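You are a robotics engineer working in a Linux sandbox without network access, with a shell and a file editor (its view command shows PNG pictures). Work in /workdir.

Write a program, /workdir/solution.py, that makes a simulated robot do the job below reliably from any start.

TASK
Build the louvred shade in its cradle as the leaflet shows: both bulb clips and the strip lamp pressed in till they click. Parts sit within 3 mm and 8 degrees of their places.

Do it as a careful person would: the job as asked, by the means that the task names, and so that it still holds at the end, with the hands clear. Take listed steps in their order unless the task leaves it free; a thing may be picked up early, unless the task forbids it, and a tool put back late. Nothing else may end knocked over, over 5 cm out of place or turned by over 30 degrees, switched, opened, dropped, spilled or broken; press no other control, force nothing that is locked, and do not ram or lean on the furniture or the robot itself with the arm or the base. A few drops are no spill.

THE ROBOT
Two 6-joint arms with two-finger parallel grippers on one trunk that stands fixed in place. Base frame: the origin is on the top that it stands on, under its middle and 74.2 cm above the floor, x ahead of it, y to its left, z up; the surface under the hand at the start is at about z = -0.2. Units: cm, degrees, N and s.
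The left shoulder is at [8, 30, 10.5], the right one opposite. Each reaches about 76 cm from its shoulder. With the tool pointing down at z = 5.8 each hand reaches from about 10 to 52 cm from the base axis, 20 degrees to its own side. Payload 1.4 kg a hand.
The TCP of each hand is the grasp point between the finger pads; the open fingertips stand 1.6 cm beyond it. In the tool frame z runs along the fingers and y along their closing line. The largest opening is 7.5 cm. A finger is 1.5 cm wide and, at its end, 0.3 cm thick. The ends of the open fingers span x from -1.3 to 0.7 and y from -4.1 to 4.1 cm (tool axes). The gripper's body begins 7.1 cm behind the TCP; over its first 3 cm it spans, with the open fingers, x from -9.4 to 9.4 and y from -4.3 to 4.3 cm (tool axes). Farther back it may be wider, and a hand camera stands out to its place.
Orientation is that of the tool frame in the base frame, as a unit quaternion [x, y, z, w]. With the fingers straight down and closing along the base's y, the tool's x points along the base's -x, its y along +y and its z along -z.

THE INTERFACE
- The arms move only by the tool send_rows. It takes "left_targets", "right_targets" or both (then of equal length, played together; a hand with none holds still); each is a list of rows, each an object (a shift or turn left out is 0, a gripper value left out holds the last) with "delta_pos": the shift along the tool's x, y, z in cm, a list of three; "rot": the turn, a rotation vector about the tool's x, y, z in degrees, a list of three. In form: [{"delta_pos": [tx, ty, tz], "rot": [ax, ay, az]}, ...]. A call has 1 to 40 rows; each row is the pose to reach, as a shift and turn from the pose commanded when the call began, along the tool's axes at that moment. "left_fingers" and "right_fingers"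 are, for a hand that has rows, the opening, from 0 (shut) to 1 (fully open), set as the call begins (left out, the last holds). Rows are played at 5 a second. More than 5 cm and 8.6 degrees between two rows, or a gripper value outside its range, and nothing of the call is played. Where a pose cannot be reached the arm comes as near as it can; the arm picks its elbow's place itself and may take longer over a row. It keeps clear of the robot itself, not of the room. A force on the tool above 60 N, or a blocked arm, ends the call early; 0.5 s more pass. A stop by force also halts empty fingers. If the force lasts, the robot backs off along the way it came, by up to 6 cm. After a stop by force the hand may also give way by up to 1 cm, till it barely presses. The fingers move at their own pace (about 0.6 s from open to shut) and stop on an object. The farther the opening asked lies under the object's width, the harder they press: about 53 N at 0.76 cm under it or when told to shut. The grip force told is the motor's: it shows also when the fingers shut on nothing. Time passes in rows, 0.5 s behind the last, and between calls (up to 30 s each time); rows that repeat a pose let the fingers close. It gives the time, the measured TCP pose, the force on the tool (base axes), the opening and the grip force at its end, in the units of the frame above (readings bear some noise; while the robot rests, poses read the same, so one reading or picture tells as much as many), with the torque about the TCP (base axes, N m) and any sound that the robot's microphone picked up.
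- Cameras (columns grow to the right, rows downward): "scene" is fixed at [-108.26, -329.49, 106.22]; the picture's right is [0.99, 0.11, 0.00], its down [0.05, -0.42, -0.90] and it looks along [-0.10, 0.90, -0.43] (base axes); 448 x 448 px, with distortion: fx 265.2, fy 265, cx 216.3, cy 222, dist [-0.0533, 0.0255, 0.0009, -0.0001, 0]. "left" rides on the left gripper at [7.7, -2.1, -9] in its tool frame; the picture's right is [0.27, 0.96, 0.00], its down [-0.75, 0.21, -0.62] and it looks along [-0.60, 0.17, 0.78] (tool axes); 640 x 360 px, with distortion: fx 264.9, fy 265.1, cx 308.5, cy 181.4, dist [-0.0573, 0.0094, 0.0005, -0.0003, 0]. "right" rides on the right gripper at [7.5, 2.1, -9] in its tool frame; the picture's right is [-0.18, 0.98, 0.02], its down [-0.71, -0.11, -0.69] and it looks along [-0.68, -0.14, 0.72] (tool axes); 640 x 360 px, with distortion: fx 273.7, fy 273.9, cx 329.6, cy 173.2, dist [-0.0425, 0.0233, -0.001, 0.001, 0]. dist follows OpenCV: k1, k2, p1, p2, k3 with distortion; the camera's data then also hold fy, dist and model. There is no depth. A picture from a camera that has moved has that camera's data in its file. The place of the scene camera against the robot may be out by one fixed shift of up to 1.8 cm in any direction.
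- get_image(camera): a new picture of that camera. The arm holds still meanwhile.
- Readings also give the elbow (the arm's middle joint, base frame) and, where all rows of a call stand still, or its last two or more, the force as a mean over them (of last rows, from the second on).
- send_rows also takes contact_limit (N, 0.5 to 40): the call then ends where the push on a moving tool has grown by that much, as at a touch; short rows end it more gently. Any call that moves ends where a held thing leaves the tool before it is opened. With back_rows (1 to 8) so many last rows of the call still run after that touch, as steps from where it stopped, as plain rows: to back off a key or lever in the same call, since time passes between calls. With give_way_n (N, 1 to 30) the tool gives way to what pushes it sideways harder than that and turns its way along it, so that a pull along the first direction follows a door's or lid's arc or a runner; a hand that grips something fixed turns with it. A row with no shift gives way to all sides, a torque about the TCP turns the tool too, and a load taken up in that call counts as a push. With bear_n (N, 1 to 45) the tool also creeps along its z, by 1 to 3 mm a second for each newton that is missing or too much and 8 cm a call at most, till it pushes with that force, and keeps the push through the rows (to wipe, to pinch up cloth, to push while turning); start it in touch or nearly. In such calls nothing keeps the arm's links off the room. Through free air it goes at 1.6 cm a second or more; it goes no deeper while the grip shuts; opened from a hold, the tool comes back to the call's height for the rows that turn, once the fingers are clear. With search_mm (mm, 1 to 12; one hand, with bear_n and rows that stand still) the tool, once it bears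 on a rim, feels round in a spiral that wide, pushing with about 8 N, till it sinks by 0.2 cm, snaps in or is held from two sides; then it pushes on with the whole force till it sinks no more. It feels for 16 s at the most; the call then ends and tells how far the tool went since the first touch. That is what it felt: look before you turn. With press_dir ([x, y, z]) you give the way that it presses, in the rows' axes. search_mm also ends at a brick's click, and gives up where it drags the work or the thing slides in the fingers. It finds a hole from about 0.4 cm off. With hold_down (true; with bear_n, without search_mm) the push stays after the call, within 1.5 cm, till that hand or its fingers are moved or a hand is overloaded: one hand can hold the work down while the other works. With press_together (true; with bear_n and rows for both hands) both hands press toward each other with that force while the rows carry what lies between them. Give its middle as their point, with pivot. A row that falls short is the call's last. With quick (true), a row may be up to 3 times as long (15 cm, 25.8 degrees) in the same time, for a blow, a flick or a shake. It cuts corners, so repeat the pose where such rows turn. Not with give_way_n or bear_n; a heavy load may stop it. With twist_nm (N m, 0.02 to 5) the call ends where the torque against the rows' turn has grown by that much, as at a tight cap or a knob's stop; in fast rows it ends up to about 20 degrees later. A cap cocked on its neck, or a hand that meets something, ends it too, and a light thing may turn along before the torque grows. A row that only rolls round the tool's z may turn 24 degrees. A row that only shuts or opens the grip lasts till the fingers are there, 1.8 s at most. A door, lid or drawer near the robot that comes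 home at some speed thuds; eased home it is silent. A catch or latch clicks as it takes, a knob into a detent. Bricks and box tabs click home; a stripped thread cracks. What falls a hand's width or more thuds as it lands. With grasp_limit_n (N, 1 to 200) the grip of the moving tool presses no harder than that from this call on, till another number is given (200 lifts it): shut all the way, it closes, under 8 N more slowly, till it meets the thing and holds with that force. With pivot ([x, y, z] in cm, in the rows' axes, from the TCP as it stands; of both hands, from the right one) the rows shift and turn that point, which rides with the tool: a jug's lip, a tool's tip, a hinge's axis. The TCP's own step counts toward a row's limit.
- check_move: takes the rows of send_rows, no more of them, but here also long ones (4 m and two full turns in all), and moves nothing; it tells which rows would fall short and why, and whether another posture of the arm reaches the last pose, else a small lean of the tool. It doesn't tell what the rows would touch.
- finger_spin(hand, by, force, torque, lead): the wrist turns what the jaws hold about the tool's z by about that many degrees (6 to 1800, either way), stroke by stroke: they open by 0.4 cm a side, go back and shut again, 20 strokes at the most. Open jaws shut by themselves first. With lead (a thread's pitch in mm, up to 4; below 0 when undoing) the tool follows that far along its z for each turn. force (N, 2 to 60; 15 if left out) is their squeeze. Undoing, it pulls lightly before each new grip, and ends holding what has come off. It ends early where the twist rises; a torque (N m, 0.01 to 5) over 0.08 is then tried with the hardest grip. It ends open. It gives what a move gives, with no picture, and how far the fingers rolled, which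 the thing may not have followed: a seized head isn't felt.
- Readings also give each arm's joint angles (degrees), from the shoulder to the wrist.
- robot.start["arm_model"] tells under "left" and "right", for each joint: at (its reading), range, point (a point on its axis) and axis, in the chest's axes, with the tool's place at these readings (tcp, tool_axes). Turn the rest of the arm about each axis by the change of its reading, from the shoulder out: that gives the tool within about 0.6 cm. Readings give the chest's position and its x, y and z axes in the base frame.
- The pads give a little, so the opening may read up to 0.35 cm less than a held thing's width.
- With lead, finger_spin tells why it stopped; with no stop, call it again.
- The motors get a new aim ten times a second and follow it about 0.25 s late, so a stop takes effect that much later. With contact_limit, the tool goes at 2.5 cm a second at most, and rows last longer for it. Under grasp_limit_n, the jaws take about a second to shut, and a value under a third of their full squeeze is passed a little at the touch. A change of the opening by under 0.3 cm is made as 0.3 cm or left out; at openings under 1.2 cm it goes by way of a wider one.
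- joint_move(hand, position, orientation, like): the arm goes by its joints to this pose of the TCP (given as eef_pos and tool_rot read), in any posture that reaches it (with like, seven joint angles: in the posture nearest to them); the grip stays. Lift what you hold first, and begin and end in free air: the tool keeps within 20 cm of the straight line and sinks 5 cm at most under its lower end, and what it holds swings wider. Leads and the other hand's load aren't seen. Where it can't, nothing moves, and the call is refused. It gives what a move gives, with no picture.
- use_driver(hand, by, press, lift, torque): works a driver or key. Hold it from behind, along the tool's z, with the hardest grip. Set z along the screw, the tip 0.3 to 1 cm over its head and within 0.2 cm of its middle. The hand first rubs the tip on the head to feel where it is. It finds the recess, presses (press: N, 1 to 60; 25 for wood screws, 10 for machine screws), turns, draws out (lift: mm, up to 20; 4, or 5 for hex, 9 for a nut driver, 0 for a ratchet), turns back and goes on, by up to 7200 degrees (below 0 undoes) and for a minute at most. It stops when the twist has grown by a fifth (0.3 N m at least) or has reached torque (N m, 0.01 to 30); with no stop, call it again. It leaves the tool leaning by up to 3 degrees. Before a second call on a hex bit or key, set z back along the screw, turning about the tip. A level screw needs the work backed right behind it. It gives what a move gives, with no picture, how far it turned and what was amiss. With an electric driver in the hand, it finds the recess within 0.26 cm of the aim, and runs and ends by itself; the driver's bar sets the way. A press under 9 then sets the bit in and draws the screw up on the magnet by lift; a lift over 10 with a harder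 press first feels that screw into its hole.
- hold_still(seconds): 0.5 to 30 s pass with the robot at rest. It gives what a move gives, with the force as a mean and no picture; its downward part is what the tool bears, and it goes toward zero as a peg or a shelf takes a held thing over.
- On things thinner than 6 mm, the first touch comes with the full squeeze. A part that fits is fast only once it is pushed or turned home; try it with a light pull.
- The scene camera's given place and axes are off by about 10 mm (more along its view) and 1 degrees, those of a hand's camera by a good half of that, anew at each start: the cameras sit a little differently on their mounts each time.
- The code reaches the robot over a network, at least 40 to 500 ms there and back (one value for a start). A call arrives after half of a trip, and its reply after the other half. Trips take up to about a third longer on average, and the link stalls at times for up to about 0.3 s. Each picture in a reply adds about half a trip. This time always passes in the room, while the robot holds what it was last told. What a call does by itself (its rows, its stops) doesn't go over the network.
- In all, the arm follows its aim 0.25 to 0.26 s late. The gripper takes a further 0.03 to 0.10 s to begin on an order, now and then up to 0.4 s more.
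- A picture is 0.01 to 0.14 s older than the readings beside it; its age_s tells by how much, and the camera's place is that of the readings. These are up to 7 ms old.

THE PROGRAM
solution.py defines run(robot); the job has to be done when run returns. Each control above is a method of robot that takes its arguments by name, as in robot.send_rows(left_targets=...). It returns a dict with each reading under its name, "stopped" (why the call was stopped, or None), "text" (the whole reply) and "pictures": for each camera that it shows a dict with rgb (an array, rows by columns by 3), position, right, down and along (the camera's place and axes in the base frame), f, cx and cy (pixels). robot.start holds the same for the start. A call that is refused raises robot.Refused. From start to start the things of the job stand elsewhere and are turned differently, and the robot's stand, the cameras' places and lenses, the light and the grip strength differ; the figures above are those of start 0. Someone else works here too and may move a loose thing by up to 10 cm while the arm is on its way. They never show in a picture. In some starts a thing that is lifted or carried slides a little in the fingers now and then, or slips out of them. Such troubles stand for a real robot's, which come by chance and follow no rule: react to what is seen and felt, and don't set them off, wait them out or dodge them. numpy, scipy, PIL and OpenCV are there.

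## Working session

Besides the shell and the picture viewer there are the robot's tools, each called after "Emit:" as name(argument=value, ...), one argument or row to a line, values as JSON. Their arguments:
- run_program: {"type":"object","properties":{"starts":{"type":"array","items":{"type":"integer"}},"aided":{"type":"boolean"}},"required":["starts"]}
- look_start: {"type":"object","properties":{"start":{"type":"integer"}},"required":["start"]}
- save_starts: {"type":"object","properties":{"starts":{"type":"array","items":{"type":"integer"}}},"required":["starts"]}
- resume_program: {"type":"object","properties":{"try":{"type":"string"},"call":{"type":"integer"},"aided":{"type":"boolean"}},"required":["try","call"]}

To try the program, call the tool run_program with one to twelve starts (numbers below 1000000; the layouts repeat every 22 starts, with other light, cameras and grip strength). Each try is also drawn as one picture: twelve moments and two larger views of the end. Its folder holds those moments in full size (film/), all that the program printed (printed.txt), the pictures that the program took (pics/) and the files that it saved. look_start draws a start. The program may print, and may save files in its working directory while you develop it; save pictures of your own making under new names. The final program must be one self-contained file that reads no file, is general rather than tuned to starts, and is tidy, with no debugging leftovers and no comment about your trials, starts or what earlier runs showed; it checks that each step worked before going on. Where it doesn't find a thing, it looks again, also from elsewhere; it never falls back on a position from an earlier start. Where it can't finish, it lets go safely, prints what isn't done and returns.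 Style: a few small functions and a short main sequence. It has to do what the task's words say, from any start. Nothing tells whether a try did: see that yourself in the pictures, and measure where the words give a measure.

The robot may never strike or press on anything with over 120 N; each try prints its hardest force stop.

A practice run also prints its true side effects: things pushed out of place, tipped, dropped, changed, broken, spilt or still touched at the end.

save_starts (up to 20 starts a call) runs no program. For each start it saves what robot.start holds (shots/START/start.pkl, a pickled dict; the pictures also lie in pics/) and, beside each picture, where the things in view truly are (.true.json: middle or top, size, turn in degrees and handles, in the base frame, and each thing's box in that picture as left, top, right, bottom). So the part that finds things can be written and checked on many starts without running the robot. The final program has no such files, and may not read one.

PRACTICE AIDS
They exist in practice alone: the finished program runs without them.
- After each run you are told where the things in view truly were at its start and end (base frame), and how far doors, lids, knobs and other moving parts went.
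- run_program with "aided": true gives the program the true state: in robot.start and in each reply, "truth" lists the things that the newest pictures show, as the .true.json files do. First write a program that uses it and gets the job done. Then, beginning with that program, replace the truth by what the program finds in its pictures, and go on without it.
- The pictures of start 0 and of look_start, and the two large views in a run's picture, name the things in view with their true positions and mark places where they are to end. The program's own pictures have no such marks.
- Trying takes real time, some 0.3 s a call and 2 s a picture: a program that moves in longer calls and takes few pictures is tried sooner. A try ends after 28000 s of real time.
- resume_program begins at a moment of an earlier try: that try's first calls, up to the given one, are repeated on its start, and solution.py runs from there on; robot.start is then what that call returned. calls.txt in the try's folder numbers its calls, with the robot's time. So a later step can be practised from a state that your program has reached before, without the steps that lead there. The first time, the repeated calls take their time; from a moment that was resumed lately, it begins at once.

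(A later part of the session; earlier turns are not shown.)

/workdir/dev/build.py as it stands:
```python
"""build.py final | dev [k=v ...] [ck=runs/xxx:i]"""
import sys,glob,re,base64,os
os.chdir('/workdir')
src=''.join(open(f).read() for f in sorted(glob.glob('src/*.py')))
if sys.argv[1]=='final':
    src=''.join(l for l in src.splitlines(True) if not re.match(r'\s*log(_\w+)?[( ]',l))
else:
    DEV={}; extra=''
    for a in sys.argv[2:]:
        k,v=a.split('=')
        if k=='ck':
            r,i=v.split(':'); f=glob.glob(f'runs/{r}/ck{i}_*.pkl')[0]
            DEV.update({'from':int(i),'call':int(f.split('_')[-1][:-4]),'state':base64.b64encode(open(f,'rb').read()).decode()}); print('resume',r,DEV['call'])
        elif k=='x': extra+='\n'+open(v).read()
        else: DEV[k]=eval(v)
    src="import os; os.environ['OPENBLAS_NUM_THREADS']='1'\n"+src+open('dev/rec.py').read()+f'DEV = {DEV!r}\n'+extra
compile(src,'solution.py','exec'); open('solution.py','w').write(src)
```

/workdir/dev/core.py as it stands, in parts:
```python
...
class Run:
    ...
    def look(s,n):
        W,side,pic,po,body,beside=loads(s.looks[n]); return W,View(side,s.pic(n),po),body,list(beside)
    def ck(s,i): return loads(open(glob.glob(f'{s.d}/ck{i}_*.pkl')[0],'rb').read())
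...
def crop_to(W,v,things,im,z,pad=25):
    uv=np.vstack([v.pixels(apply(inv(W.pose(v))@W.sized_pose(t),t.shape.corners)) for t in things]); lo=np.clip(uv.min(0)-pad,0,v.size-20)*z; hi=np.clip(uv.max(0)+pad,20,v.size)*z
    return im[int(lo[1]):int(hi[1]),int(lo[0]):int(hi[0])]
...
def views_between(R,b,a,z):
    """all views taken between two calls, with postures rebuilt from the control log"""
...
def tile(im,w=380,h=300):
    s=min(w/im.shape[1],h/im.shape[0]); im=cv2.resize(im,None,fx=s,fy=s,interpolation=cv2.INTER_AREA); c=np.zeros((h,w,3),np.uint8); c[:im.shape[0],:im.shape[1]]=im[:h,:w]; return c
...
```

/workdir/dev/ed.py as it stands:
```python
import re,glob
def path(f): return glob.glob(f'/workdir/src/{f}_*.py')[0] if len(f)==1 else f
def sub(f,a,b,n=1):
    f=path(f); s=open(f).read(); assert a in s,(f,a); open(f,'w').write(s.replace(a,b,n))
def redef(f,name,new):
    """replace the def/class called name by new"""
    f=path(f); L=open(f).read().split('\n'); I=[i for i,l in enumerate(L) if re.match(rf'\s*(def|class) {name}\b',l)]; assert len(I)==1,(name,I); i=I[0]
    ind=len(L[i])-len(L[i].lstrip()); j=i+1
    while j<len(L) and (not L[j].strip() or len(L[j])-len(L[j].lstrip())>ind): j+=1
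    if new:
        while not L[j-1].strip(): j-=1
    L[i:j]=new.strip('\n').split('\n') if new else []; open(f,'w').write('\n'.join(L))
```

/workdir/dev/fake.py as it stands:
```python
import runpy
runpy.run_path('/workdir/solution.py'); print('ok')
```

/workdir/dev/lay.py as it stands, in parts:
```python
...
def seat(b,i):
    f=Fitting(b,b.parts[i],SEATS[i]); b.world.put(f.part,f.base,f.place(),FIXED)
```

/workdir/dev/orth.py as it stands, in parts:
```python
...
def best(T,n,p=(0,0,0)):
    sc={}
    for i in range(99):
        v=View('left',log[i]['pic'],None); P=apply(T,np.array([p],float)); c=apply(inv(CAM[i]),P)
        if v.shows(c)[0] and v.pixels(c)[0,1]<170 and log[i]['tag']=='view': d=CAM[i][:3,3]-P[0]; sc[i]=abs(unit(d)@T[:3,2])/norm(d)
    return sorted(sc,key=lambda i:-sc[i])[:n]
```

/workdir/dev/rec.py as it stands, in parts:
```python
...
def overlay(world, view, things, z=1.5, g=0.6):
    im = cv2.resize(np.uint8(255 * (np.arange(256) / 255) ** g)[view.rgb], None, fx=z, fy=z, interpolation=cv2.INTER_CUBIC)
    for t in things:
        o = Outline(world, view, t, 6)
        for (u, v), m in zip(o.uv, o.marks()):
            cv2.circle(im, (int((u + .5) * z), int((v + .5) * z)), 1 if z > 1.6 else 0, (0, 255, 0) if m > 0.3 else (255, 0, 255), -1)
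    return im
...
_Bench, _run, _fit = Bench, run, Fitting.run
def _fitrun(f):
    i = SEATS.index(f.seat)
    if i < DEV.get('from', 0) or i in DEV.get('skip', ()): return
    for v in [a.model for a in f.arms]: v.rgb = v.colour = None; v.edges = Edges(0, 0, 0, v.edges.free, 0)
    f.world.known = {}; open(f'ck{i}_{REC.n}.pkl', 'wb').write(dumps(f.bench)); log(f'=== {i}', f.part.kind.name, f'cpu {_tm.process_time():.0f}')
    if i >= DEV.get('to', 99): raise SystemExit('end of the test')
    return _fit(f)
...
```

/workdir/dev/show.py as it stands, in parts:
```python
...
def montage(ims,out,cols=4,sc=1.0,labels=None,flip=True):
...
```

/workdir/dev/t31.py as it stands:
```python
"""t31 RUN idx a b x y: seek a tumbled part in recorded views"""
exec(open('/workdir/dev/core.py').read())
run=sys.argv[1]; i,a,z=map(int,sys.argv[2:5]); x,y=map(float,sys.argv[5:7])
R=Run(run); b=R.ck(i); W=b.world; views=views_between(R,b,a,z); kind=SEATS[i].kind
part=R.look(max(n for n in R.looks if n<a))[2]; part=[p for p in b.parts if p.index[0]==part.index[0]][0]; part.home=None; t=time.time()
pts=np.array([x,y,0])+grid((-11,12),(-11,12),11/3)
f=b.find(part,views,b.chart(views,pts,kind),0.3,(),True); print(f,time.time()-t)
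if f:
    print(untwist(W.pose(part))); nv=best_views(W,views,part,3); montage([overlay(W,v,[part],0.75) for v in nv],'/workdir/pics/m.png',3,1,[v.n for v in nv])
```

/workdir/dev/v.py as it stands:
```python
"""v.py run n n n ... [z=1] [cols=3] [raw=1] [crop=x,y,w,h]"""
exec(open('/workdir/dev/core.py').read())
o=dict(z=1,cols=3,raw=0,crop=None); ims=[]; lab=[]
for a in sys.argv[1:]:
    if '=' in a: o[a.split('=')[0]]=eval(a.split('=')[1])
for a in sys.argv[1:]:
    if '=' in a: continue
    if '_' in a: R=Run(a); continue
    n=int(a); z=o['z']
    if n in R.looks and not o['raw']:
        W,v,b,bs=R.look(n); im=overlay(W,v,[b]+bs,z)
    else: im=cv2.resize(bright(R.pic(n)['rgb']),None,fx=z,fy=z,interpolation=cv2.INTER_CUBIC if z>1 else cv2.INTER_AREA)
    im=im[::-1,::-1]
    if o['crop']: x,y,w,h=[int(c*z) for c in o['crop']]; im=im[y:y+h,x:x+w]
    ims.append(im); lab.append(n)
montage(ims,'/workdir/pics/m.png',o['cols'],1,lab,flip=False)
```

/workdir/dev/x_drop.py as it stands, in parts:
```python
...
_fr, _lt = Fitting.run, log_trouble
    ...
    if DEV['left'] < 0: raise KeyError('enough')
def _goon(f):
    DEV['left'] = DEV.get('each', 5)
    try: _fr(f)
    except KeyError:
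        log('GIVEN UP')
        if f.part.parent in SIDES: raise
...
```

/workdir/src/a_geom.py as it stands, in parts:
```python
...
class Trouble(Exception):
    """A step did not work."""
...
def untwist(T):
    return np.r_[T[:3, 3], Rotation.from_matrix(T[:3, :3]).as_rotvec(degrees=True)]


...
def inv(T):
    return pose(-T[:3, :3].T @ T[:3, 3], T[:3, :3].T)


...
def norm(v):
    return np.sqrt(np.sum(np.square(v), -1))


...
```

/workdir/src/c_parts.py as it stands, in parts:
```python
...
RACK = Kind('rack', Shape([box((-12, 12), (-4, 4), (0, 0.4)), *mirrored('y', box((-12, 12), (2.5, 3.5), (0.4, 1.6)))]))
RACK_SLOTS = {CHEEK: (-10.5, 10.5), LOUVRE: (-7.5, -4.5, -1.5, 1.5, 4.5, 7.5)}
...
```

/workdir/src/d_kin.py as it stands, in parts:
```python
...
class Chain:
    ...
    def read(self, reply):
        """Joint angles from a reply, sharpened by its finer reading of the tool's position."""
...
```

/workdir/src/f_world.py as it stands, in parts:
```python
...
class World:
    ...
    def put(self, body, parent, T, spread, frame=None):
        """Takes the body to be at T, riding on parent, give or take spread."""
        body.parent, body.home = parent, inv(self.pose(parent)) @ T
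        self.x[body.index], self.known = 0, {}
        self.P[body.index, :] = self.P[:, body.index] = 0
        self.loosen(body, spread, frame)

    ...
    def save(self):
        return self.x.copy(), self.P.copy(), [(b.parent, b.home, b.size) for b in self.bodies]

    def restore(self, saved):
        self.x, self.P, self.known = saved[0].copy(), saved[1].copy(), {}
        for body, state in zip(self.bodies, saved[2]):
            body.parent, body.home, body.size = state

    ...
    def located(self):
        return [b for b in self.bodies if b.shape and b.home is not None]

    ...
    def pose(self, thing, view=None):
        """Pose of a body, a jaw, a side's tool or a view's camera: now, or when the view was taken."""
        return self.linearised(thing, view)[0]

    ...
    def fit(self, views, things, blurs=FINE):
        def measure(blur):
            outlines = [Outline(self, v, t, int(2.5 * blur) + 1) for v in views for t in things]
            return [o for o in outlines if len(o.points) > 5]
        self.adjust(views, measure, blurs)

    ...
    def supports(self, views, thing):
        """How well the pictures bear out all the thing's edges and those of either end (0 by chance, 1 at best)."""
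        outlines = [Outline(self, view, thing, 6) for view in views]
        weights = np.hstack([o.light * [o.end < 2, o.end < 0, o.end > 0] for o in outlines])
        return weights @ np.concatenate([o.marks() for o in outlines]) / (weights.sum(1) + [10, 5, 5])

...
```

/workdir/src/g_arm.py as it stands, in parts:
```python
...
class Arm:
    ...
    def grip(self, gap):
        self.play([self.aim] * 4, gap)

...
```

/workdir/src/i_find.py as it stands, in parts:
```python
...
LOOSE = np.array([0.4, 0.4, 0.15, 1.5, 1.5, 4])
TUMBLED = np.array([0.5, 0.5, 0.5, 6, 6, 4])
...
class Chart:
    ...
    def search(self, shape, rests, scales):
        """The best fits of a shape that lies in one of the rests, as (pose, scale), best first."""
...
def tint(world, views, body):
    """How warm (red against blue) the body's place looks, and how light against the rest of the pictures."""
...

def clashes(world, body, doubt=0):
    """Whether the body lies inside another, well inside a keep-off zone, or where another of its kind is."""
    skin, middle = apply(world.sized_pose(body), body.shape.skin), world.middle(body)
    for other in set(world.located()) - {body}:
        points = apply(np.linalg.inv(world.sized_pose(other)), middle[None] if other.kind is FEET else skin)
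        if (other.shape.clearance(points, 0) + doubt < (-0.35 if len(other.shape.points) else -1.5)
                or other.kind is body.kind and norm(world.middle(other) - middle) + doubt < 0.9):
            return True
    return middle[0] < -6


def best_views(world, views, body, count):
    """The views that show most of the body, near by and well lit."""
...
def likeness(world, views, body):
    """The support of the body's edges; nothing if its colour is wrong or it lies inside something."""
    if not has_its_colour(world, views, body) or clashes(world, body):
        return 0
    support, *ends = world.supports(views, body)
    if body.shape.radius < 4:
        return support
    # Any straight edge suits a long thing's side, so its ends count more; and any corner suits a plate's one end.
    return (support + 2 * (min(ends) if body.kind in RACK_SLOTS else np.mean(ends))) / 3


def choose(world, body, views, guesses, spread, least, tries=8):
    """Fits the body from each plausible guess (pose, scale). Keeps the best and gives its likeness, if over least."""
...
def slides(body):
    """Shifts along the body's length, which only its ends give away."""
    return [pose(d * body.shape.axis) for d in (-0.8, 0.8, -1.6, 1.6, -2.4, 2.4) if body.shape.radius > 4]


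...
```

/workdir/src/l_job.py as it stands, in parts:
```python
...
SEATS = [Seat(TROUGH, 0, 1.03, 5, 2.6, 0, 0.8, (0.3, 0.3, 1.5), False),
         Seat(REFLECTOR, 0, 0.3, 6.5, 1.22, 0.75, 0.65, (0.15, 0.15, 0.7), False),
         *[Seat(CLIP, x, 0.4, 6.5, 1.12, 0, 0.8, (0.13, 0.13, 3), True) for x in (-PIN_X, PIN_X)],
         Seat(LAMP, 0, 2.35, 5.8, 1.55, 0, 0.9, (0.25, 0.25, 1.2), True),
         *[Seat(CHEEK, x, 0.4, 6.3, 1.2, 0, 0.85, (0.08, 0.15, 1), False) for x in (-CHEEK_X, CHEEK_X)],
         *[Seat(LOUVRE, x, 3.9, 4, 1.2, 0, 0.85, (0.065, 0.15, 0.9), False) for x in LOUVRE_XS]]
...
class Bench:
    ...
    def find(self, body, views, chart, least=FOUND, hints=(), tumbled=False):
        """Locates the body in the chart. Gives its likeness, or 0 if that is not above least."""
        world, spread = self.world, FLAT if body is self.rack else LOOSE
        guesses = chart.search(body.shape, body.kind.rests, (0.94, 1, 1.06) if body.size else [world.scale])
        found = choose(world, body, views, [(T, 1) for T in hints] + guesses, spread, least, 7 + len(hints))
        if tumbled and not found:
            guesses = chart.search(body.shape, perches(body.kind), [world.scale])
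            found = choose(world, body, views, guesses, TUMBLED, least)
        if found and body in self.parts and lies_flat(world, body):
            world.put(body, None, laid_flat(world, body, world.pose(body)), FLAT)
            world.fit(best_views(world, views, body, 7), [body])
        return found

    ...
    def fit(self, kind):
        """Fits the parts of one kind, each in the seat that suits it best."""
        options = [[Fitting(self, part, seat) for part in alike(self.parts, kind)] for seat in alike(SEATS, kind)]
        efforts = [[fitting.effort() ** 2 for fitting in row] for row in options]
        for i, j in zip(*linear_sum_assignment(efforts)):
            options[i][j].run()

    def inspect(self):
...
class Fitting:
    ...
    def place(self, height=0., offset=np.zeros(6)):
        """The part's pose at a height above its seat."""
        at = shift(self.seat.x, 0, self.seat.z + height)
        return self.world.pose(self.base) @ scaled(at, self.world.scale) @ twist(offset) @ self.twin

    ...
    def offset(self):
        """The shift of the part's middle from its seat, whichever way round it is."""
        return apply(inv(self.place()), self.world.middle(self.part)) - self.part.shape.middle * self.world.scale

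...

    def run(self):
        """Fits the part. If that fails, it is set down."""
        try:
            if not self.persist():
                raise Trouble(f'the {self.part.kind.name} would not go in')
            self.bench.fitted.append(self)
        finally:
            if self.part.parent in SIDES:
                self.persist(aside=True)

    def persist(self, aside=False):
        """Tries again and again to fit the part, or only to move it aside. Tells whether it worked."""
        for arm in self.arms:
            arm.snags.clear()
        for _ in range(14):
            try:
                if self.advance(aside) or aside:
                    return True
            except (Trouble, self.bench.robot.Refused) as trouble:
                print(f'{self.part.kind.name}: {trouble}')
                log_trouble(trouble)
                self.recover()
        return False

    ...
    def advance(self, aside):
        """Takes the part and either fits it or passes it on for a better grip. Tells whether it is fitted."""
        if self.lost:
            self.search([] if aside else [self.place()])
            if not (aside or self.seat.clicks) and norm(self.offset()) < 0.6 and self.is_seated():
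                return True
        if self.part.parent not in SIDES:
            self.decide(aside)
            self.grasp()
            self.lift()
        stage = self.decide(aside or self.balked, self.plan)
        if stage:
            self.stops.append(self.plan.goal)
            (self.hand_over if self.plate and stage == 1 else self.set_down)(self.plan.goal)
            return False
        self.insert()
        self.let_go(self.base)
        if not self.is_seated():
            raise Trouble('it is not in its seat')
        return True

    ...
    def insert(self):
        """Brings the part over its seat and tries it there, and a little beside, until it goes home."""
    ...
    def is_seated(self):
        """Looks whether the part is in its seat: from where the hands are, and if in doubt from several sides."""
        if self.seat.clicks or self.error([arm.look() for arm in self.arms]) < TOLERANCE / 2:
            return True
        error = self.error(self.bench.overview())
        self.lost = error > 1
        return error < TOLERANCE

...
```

View /workdir/pics/m.png

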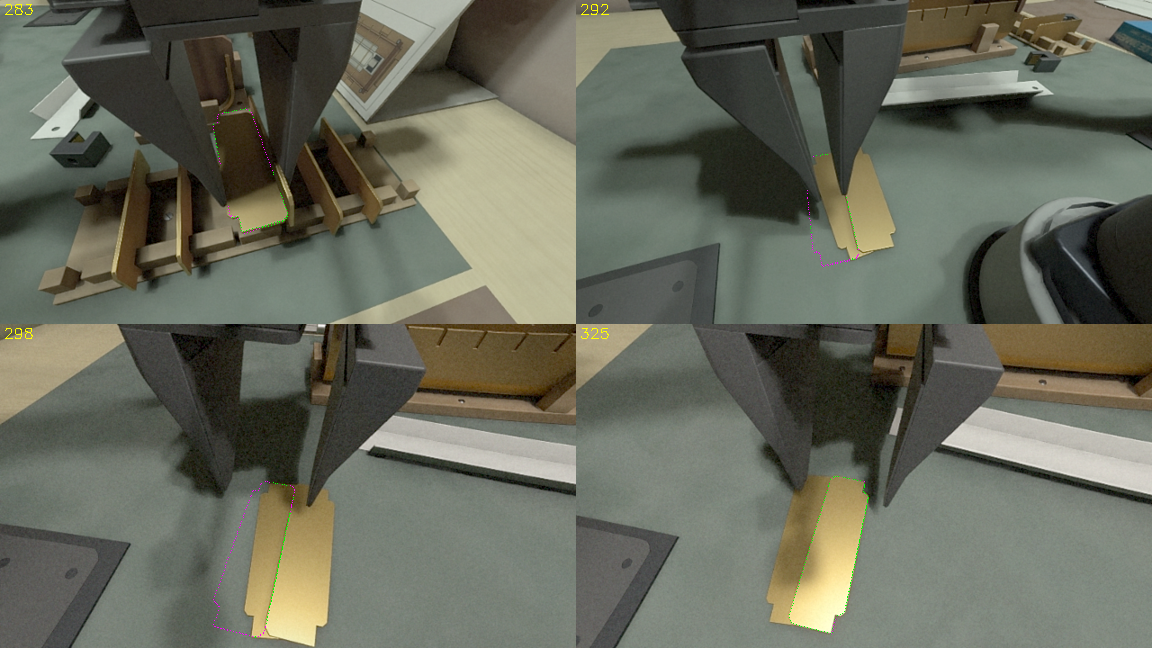

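```bash
cd /workdir && python - <<'E'
import sys; sys.path.insert(0,'dev')
from ed import *
sub('l','''        """Fits the parts of one kind, each in the seat that suits it best."""
''','''        """Fits the parts of one kind, each in the seat that suits it best. Toppled plates wait for the others."""
''')
sub('l','''        for i, j in zip(*linear_sum_assignment(efforts)):
            options[i][j].run()
''','''        fittings = [options[i][j] for i, j in zip(*linear_sum_assignment(efforts))]
        for may_wait, fitting in itertools.product((True, False), fittings):
            if fitting not in self.fitted:
                fitting.run(may_wait and fitting.plate)
''')
sub('l','''    def run(self):
        """Fits the part. If that fails, it is set down."""
        try:
            if not self.persist():
                raise Trouble(f'the {self.part.kind.name} would not go in')
            self.bench.fitted.append(self)
''','''    def run(self, may_wait=False):
        """Fits the part. If that fails, it is set down."""
        try:
            if self.persist(may_wait=may_wait):
                self.bench.fitted.append(self)
            elif not may_wait:
                raise Trouble(f'the {self.part.kind.name} would not go in')
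''')
sub('l','''    def persist(self, aside=False):
''','''    def persist(self, aside=False, may_wait=False):
''')
sub('l','''        for _ in range(14):
            try:
                if self.advance(aside) or aside:
                    return True
''','''        for _ in range(24):
            if may_wait and not (self.lost or self.part.parent) and self.world.pose(self.part)[2, 2] < 0.9:
                break
            try:
                if self.advance(aside):
                    return True
''')
sub('l','''        """Takes the part and either fits it or passes it on for a better grip. Tells whether it is fitted."""
        if self.lost:
            self.search([] if aside else [self.place()])
            if not (aside or self.seat.clicks) and norm(self.offset()) < 0.6 and self.is_seated():
                return True
''','''        """Finds the part, or takes it and fits it or passes it on for a better grip. Tells whether that was all."""
        if self.lost:
            self.search([] if aside else [self.place()])
            return not (aside or self.seat.clicks) and norm(self.offset()) < 0.6 and self.is_seated()
''')
sub('l','''else self.set_down)(self.plan.goal)
            return False
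''','''else self.set_down)(self.plan.goal)
            return aside
''')
sub('l','''FLAT if body is self.rack else LOOSE
''','''FLAT if body is self.rack else TUMBLED if body.kind in RACK_SLOTS else LOOSE
''')
E
cat > dev/t38.py <<'E'
"""t38 RUN idx a b: seek with the source as a hint"""
exec(open('/workdir/dev/core.py').read())
for arg in sys.argv[1:]:
    run,i,a,z=arg.split(','); i,a,z=int(i),int(a),int(z)
    R=Run(run); b=R.ck(i); W=b.world; views=views_between(R,b,a,z); kind=SEATS[i].kind
    W2,_,p2,_=R.look(max(n for n in R.looks if n<a-3)); part=[p for p in b.parts if p.index[0]==p2.index[0]][0]; T=W2.pose(p2); part.home=None; s=W.save()
    for sp in (LOOSE,TUMBLED):
        W.restore(s); choose(W,part,views,[(T@S,1) for S in (np.eye(4),*slides(part))],sp,0.05); print(arg,len(views),W.supports(best_views(W,views,part,7),part),untwist(inv(T)@W.pose(part)))
E
python dev/t38.py 032_start129,10,804,820 032_start130,8,483,500 031_start113,7,249,264 | grep -v ^find; grep -n "def run\|Fitting.run\|_run" dev/rec.py
```

```text
67:_Bench, _run, _fit = Bench, run, Fitting.run
75:Fitting.run = _fitrun
97:def run(robot):
103:    try: _run(REC)Traceback (most recent call last):
  File "/workdir/dev/t38.py", line 8, in <module>
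    W.restore(s); choose(W,part,views,[(T@S,1) for S in (np.eye(4),*slides(part))],sp,0.05); print(arg,len(views),W.supports(best_views(W,views,part,7),part),untwist(inv(T)@W.pose(part)))
                                                                                                                             ~~~~~~~~~~^^^^^^^^^^^^^^^^
  File "/workdir/src/i_find.py", line 156, in best_views
    points, worth = apply(world.sized_pose(body), body.shape.skin[::len(body.shape.skin) // 20]), {}
                          ~~~~~~~~~~~~~~~~^^^^^^
  File "/workdir/src/f_world.py", line 102, in sized_pose
    return self.pose(thing) * np.r_[[self.size(thing)] * 3, 1]
           ~~~~~~~~~^^^^^^^
  File "/workdir/src/f_world.py", line 123, in pose
    return self.linearised(thing, view)[0]
           ~~~~~~~~~~~~~~~^^^^^^^^^^^^^
  File "/workdir/src/f_world.py", line 128, in linearised
    self.known[thing, view] = self.derive(thing, view)
                              ~~~~~~~~~~~^^^^^^^^^^^^^
  File "/workdir/src/f_world.py", line 139, in derive
    T = T @ thing.home @ pose(self.x[thing.index[:3]])
        ~~^~~~~~~~~~~~
ValueError: matmul: Input operand 1 does not have enough dimensions (has 0, gufunc core with signature (n?,k),(k,m?)->(n?,m?) requires 1)
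```

```bash
cd /workdir && sed -n 60,112p dev/rec.py; cat > dev/t38.py <<'E'
"""t38 RUN,idx,a,b ..: seek with the source as a hint"""
exec(open('/workdir/dev/core.py').read())
ims=[]
for arg in sys.argv[1:]:
    run,i,a,z=arg.split(','); i,a,z=int(i),int(a),int(z)
    R=Run(run); b=R.ck(i); W=b.world; views=views_between(R,b,a,z); kind=SEATS[i].kind
    W2,_,p2,_=R.look(max(n for n in R.looks if n<a-3)); part=[p for p in b.parts if p.index[0]==p2.index[0]][0]; T=W2.pose(p2); part.home=None; s=W.save()
    for sp in (LOOSE,TUMBLED):
        best=None
        for S in (np.eye(4),*slides(part)):
            W.restore(s); W.put(part,None,T@S,sp); nv=best_views(W,views,part,7); W.fit(nv,[part]); su=W.supports(nv,part)
            if not best or su.sum()>best[0].sum(): best=su,clashes(W,part),np.array(tint(W,nv,part)),untwist(inv(T)@W.pose(part)),W.save()
        print(arg,len(views),*best[:4])
    W.restore(best[4]); ims+=[tile(crop_to(W,v,[part],overlay(W,v,[part],2),2,30),300,240) for v in nv[-4:]]
montage(ims,'/workdir/pics/m.png',4,1)
E
python dev/t38.py 032_start129,10,804,820 032_start130,8,483,500 031_start113,7,249,264 | grep -v ^find
```

```text
def log_view(world, views, body, beside, scores, start):
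    log('  view', body.kind.name, np.array(scores[:3]), *([f'{max(scores[3:]):.2f}' + '!' * int(np.argmax(scores) > 2)] if scores[3:] else []), *[np.array([world.support([view], b) for b in [body] * (len(views) > 1) + list(beside)]) for view in views])
    k = world.known; world.known = {}; world.before = (start[0], start[1].astype(np.float32))
    for i, view in enumerate(views):
        pic = dict(f=view.focal[0], fy=view.focal[1], cx=view.centre[0], cy=view.centre[1], dist=view.lens)
        if REC: _pk.dump((REC.n - len(views) + 1 + i, dumps((world, view.side, pic, view.postures, body, beside))), REC.views); REC.views.flush()
    world.known = k; world.before = None
_Bench, _run, _fit = Bench, run, Fitting.run
def _fitrun(f):
    i = SEATS.index(f.seat)
    if i < DEV.get('from', 0) or i in DEV.get('skip', ()): return
    for v in [a.model for a in f.arms]: v.rgb = v.colour = None; v.edges = Edges(0, 0, 0, v.edges.free, 0)
    f.world.known = {}; open(f'ck{i}_{REC.n}.pkl', 'wb').write(dumps(f.bench)); log(f'=== {i}', f.part.kind.name, f'cpu {_tm.process_time():.0f}')
    if i >= DEV.get('to', 99): raise SystemExit('end of the test')
    return _fit(f)
Fitting.run = _fitrun
_alike, DONE = alike, []
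alike = lambda things, *kinds: [t for t in _alike(things, *kinds) if not any(t is d or isinstance(t, Seat) and t == d for d in DONE)]
_look, _survey, VIEWS = Arm.look, Bench.survey, []
def _lookrec(a):
    v = _look(a)
    if VIEWS is not None and 'state' not in DEV: VIEWS.append((REC.n, v))
    return v
def _surveyrec(b):
    global VIEWS
    _survey(b); _pk.dump([(n, v.side, v.postures, v.wobble) for n, v in VIEWS], open('survey.pkl', 'wb')); VIEWS = None
    pairs = [(m, min((t['centre'] for t in REC.seen if p.kind.name in t['name']), key=lambda c: norm(c - m), default=m + 9)) for p in b.parts + [b.packet] if p.home is not None for m in [b.world.middle(p)]]
    pairs = np.array([p for p in pairs if norm(p[0] - p[1]) < 3.5])
    if len(pairs) > 4: pairs -= pairs.mean(0); pairs[..., 2] = 0; g = Rotation.align_vectors(pairs[:, 1], pairs[:, 0])[0]; b.world.gauge = g.as_matrix(); log('gauge', g.as_rotvec(degrees=True))
    for a in b.arms: log('lag', a.lag[:6].round(2).tolist(), a.lag[12:])
Arm.look, Bench.survey = _lookrec, _surveyrec
_play = Arm.play
def _playrec(a, aims, gap=None):
    r0, a0 = a.reading, a.aim
    _play(a, aims, gap)
    _pk.dump(dict(n=REC.n, side=a.side, r0=r0, a0=a0, aims=np.array(aims), r=a.reading, w=a.chain.weight(a.reading), held=a.held and a.held.kind.name, bias=a.lag), open('ctl.pkl', 'ab'))
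Arm.play = _playrec
def run(robot):
    global REC
    REC = Recorder(robot, DEV.get('call', 0))
    if 'state' in DEV:
        b = loads(_b64.b64decode(DEV['state']))
        Bench.__init__ = lambda s, r: s.__dict__.update(b.__dict__); Bench.survey = Bench.make_room = lambda s: None; DONE.extend(x for f in b.fitted for x in (f.part, f.seat))
    try: _run(REC)
    except SystemExit as e: print(e)
    except Exception: print(_tb.format_exc()[-900:]); log(_tb.format_exc())
    log(f'END cpu {_tm.process_time():.0f}')
032_start129,10,804,820 7 [0.42 0.27 0.33] True [0.37 0.76] [-0.13 -0.26 -0.16 -2.28  2.72 -0.37]
032_start129,10,804,820 7 [0.42 0.26 0.35] True [0.37 0.76] [-0.09 -0.32 -0.29 -3.07  3.01 -0.63]
032_start130,8,483,500 7 [0.52 0.56 0.58] True [0.44 0.96] [-0.11 -0.65  0.14 -0.13 12.03 -0.2 ]
032_start130,8,483,500 7 [0.52 0.56 0.6 ] True [0.44 0.96] [-0.12 -0.63  0.14 -0.08 12.4  -0.19]
031_start113,7,249,264 7 [0.57 0.4  0.4 ] False [0.21 1.87] [-0.13  0.26 -0.03 -0.28 -7.03  0.12]
031_start113,7,249,264 7 [0.58 0.41 0.35] True [0.2  1.95] [-0.12  0.29  0.02 -0.07 -7.61  0.11]
```

View /workdir/pics/m.png

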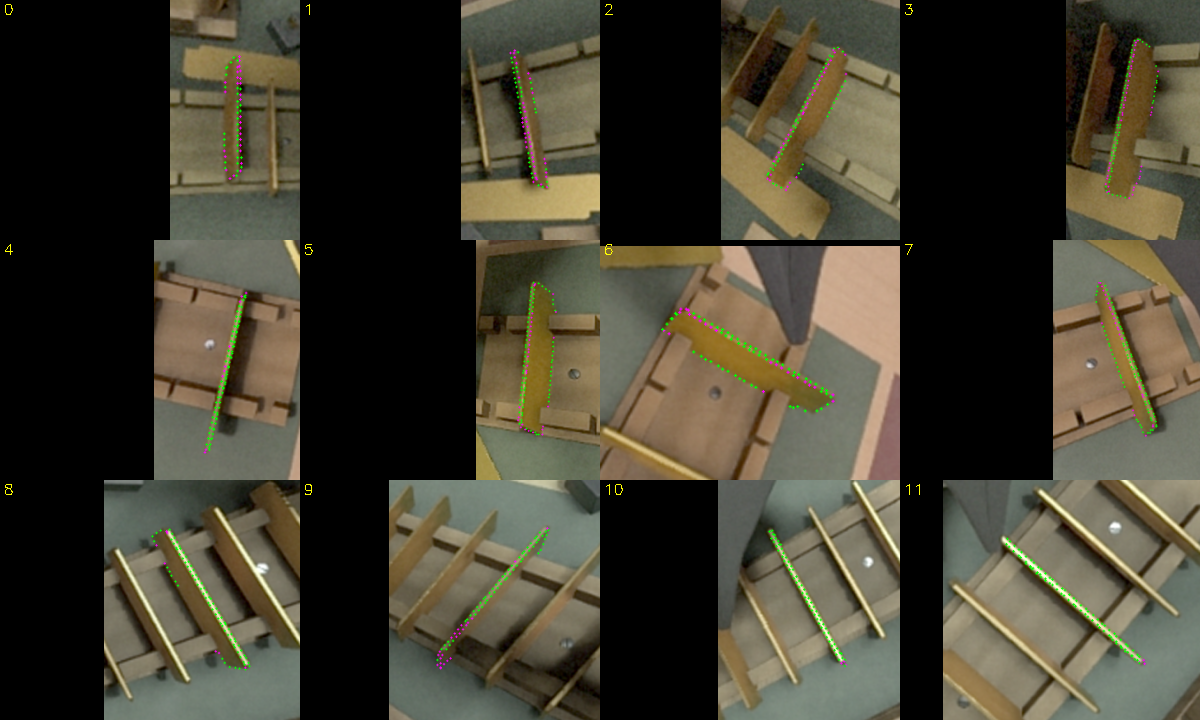

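```bash
cd /workdir && python - <<'E'
import sys; sys.path.insert(0,'dev')
from ed import *
sub('l','''FLAT if body is self.rack else TUMBLED if body.kind in RACK_SLOTS else LOOSE
''','''FLAT if body is self.rack else LOOSE
''')
sub('i','''def clashes(world, body, doubt=0):
''','''def is_toppled(world, body):
    return body.kind in RACK_SLOTS and world.pose(body)[2, 2] < 0.9


def clashes(world, body, doubt=0):
''')
sub('i','''    for other in set(world.located()) - {body}:
        points =''','''    for other in set(world.located()) - {body}:
        if other.kind is RACK and body.kind in RACK_SLOTS and abs(world.pose(other)[:, 0] @ world.pose(body)[:, 0]) > 0.9:
            continue    # the rack's shape leaves out its slots
        points =''')
sub('i','min(ends) if body.kind in RACK_SLOTS else','min(ends) if is_toppled(world, body) else')
sub('l','and self.world.pose(self.part)[2, 2] < 0.9:','and is_toppled(self.world, self.part):')
sub('l','fitting.run(may_wait and fitting.plate)','fitting.run(may_wait)')
s=open('dev/rec.py').read()
s=s.replace('def _fitrun(f):','def _fitrun(f, *a_):').replace('return _fit(f)','return _fit(f, *a_)'); open('dev/rec.py','w').write(s)
s=open('dev/x_drop.py').read()
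s=s.replace('def _goon(f):','def _goon(f, *a_):').replace('_fr(f)','_fr(f, *a_)'); open('dev/x_drop.py','w').write(s)
E
grep -n "def persist" -A18 src/l_job.py; python - <<'E'
exec(open('/workdir/dev/core.py').read())
R=Run('032_start129'); print([n for n in [*range(108,130),*range(296,314)] if R.L[n][0]=='get_image'])
R=Run('032_start130'); print([n for n in range(287,308) if R.L[n][0]=='get_image'])
E
dev/l 032_start130 286 340 "scan"
```

```text
254:    def persist(self, aside=False, may_wait=False):
255-        """Tries again and again to fit the part, or only to move it aside. Tells whether it worked."""
256-        for arm in self.arms:
257-            arm.snags.clear()
258-        for _ in range(24):
259-            if may_wait and not (self.lost or self.part.parent) and is_toppled(self.world, self.part):
260-                break
261-            try:
262-                if self.advance(aside):
263-                    return True
264-            except (Trouble, self.bench.robot.Refused) as trouble:
265-                print(f'{self.part.kind.name}: {trouble}')
266-                log_trouble(trouble)
267-                self.recover()
268-        return False
269-
270-    def recover(self):
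271-        """Notes where it went wrong, and gets a hand that has lost or missed the part clear of it."""
272-        for arm in self.arms:
[114, 117, 119, 121, 123, 125, 127, 129, 301, 303, 305, 307, 309, 311, 313]
[292, 294, 296, 298, 300, 303, 305, 307]
286 DROP louvre 0 .22 [42.27 17.72 11.47]
286   lies [([33.5, 10.5, 1.1], 7.0, 3), ([36.4, 10.9, 1.1], 7.0, 3), ([39.1, 11.2, 1.1], 7.0, 3), ([47.9, 19.3, -.6], -137.0, 90), ([44.8, 11.8, 1.1], 7.0, 8)]
286 TROUBLE dropped on purpose
307 find louvre .28 .38 [46.73 19.57 -.04]
307 find louvre .28 .38 [46.73 19.57 -.11]
321 find louvre .28 .38 [46.74 19.53 -.04]
339 find louvre .27 .27 [46.74 19.52 -.04]
339 TROUBLE there is no way to move it
```

```bash
cd /workdir && sed -i 's/kind),0.3,(),True)/kind),0.2,(),True)/' dev/t31.py && python dev/t31.py 032_start130 7 290 307 42 18 && cp pics/m.png pics/m1.png && python dev/v.py 032_start129 119 125 305 cols=3 z=0.75 && python - <<'E'
import cv2,numpy as np
cv2.imwrite('/workdir/pics/m.png',np.vstack([cv2.imread('/workdir/pics/m1.png'),cv2.imread('/workdir/pics/m.png')]))
E
```

```text
find louvre 0.28 0.20 [46.72 19.57 -0.05]
0.2764026697527596 1.5048012733459473
[  47.69   20.52    0.09  101.33   41.2  -101.33]
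```

View /workdir/pics/m.png

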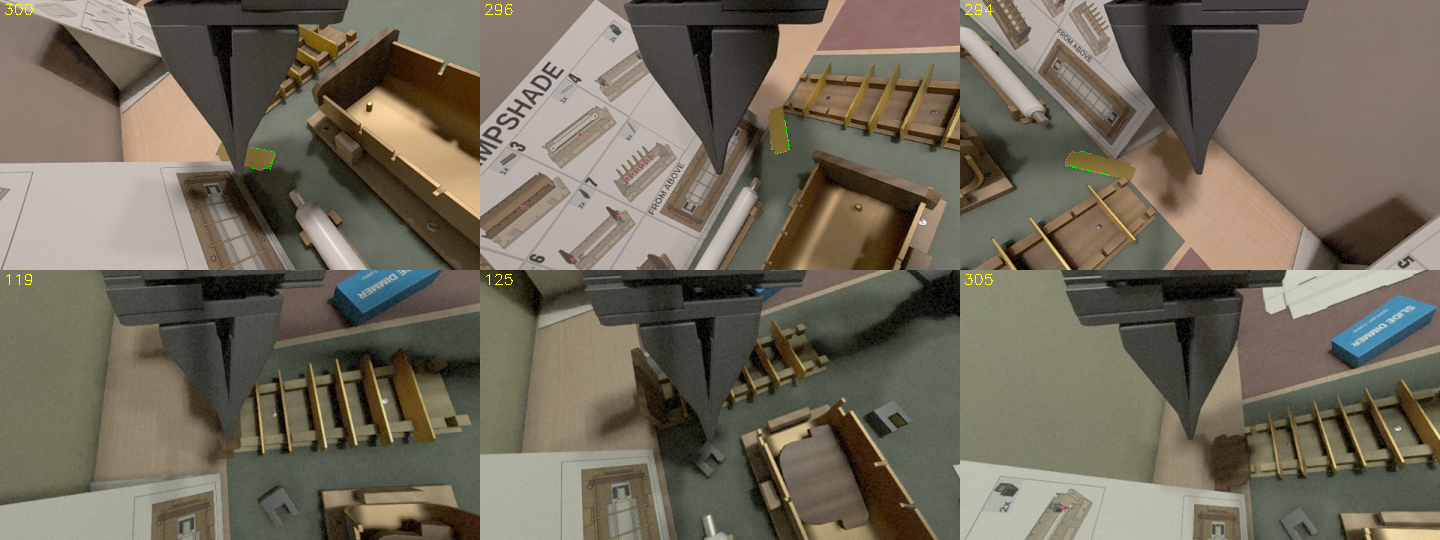

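```bash
cd /workdir && python dev/t37.py 032_start129 5 112 129 39 -15 39.4 -12.2 2.5 | grep NEAR | head -4; python dev/t37.py 032_start129 6 299 313 53 -27 57.8 -25.2 1 | grep NEAR | head -3
```

```text
83 35 NEAR [ 38.97 -12.14   2.81] tilt 0 clash False like 0.22 -> [ 38.86 -12.21   2.92] [0.51 0.47 0.53] False [0.13 0.89]
131 59 NEAR [ 41.01 -11.63   3.99] tilt 50 clash False like 0.0 -> [ 40.76 -12.11   3.64] [0.14 0.17 0.06] False [0.35 0.4 ]
150 65 NEAR [ 39.99 -12.48   9.26] tilt 42 clash False like 0.03 -> [ 39.94 -12.44   9.31] [0.14 0.02 0.07] False [0.36 0.42]
153 67 NEAR [ 40.16 -13.84   9.26] tilt 42 clash False like 0.03 -> [ 40.1  -13.84   9.33] [0.12 0.08 0.01] False [0.35 0.54]
94 53 NEAR [ 58.07 -25.16   0.39] tilt 0 clash True like 0 -> [ 57.81 -25.25   0.78] [0.34 0.22 0.43] True [0.24 0.62]
133 75 NEAR [ 57.22 -25.5    3.99] tilt 50 clash False like 0.04 -> [ 57.24 -25.2    2.86] [0.22 0.28 0.13] False [0.21 0.72]
179 98 NEAR [ 58.24 -26.18   3.6 ] tilt 45 clash False like 0.05 -> [ 58.02 -26.17   3.41] [0.14 0.07 0.41] False [0.19 0.78]
```

```bash
cd /workdir && python - <<'E'
import sys; sys.path.insert(0,'dev')
from ed import *
sub('l','guesses, TUMBLED, least)','guesses, TUMBLED, least, 60)')
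E
python dev/t31.py 032_start129 5 112 129 39 -15; python dev/build.py dev troubles=10 && python dev/fake.py && cp -r src bak/src_033; rm -rf runs/0[01]*/pics; df -h . | tail -1
```

```text
find cheek 0.11 0.20 [34.98 -14.02 3.31]
find cheek 0.49 0.20 [38.87 -12.21 2.92]
0.4871912734837906 50.43454718589783
[  42.15  -12.39    3.19  130.73  -10.22 -120.59]
ok
/dev/vda        252G  5.8G   76G   8% /
```

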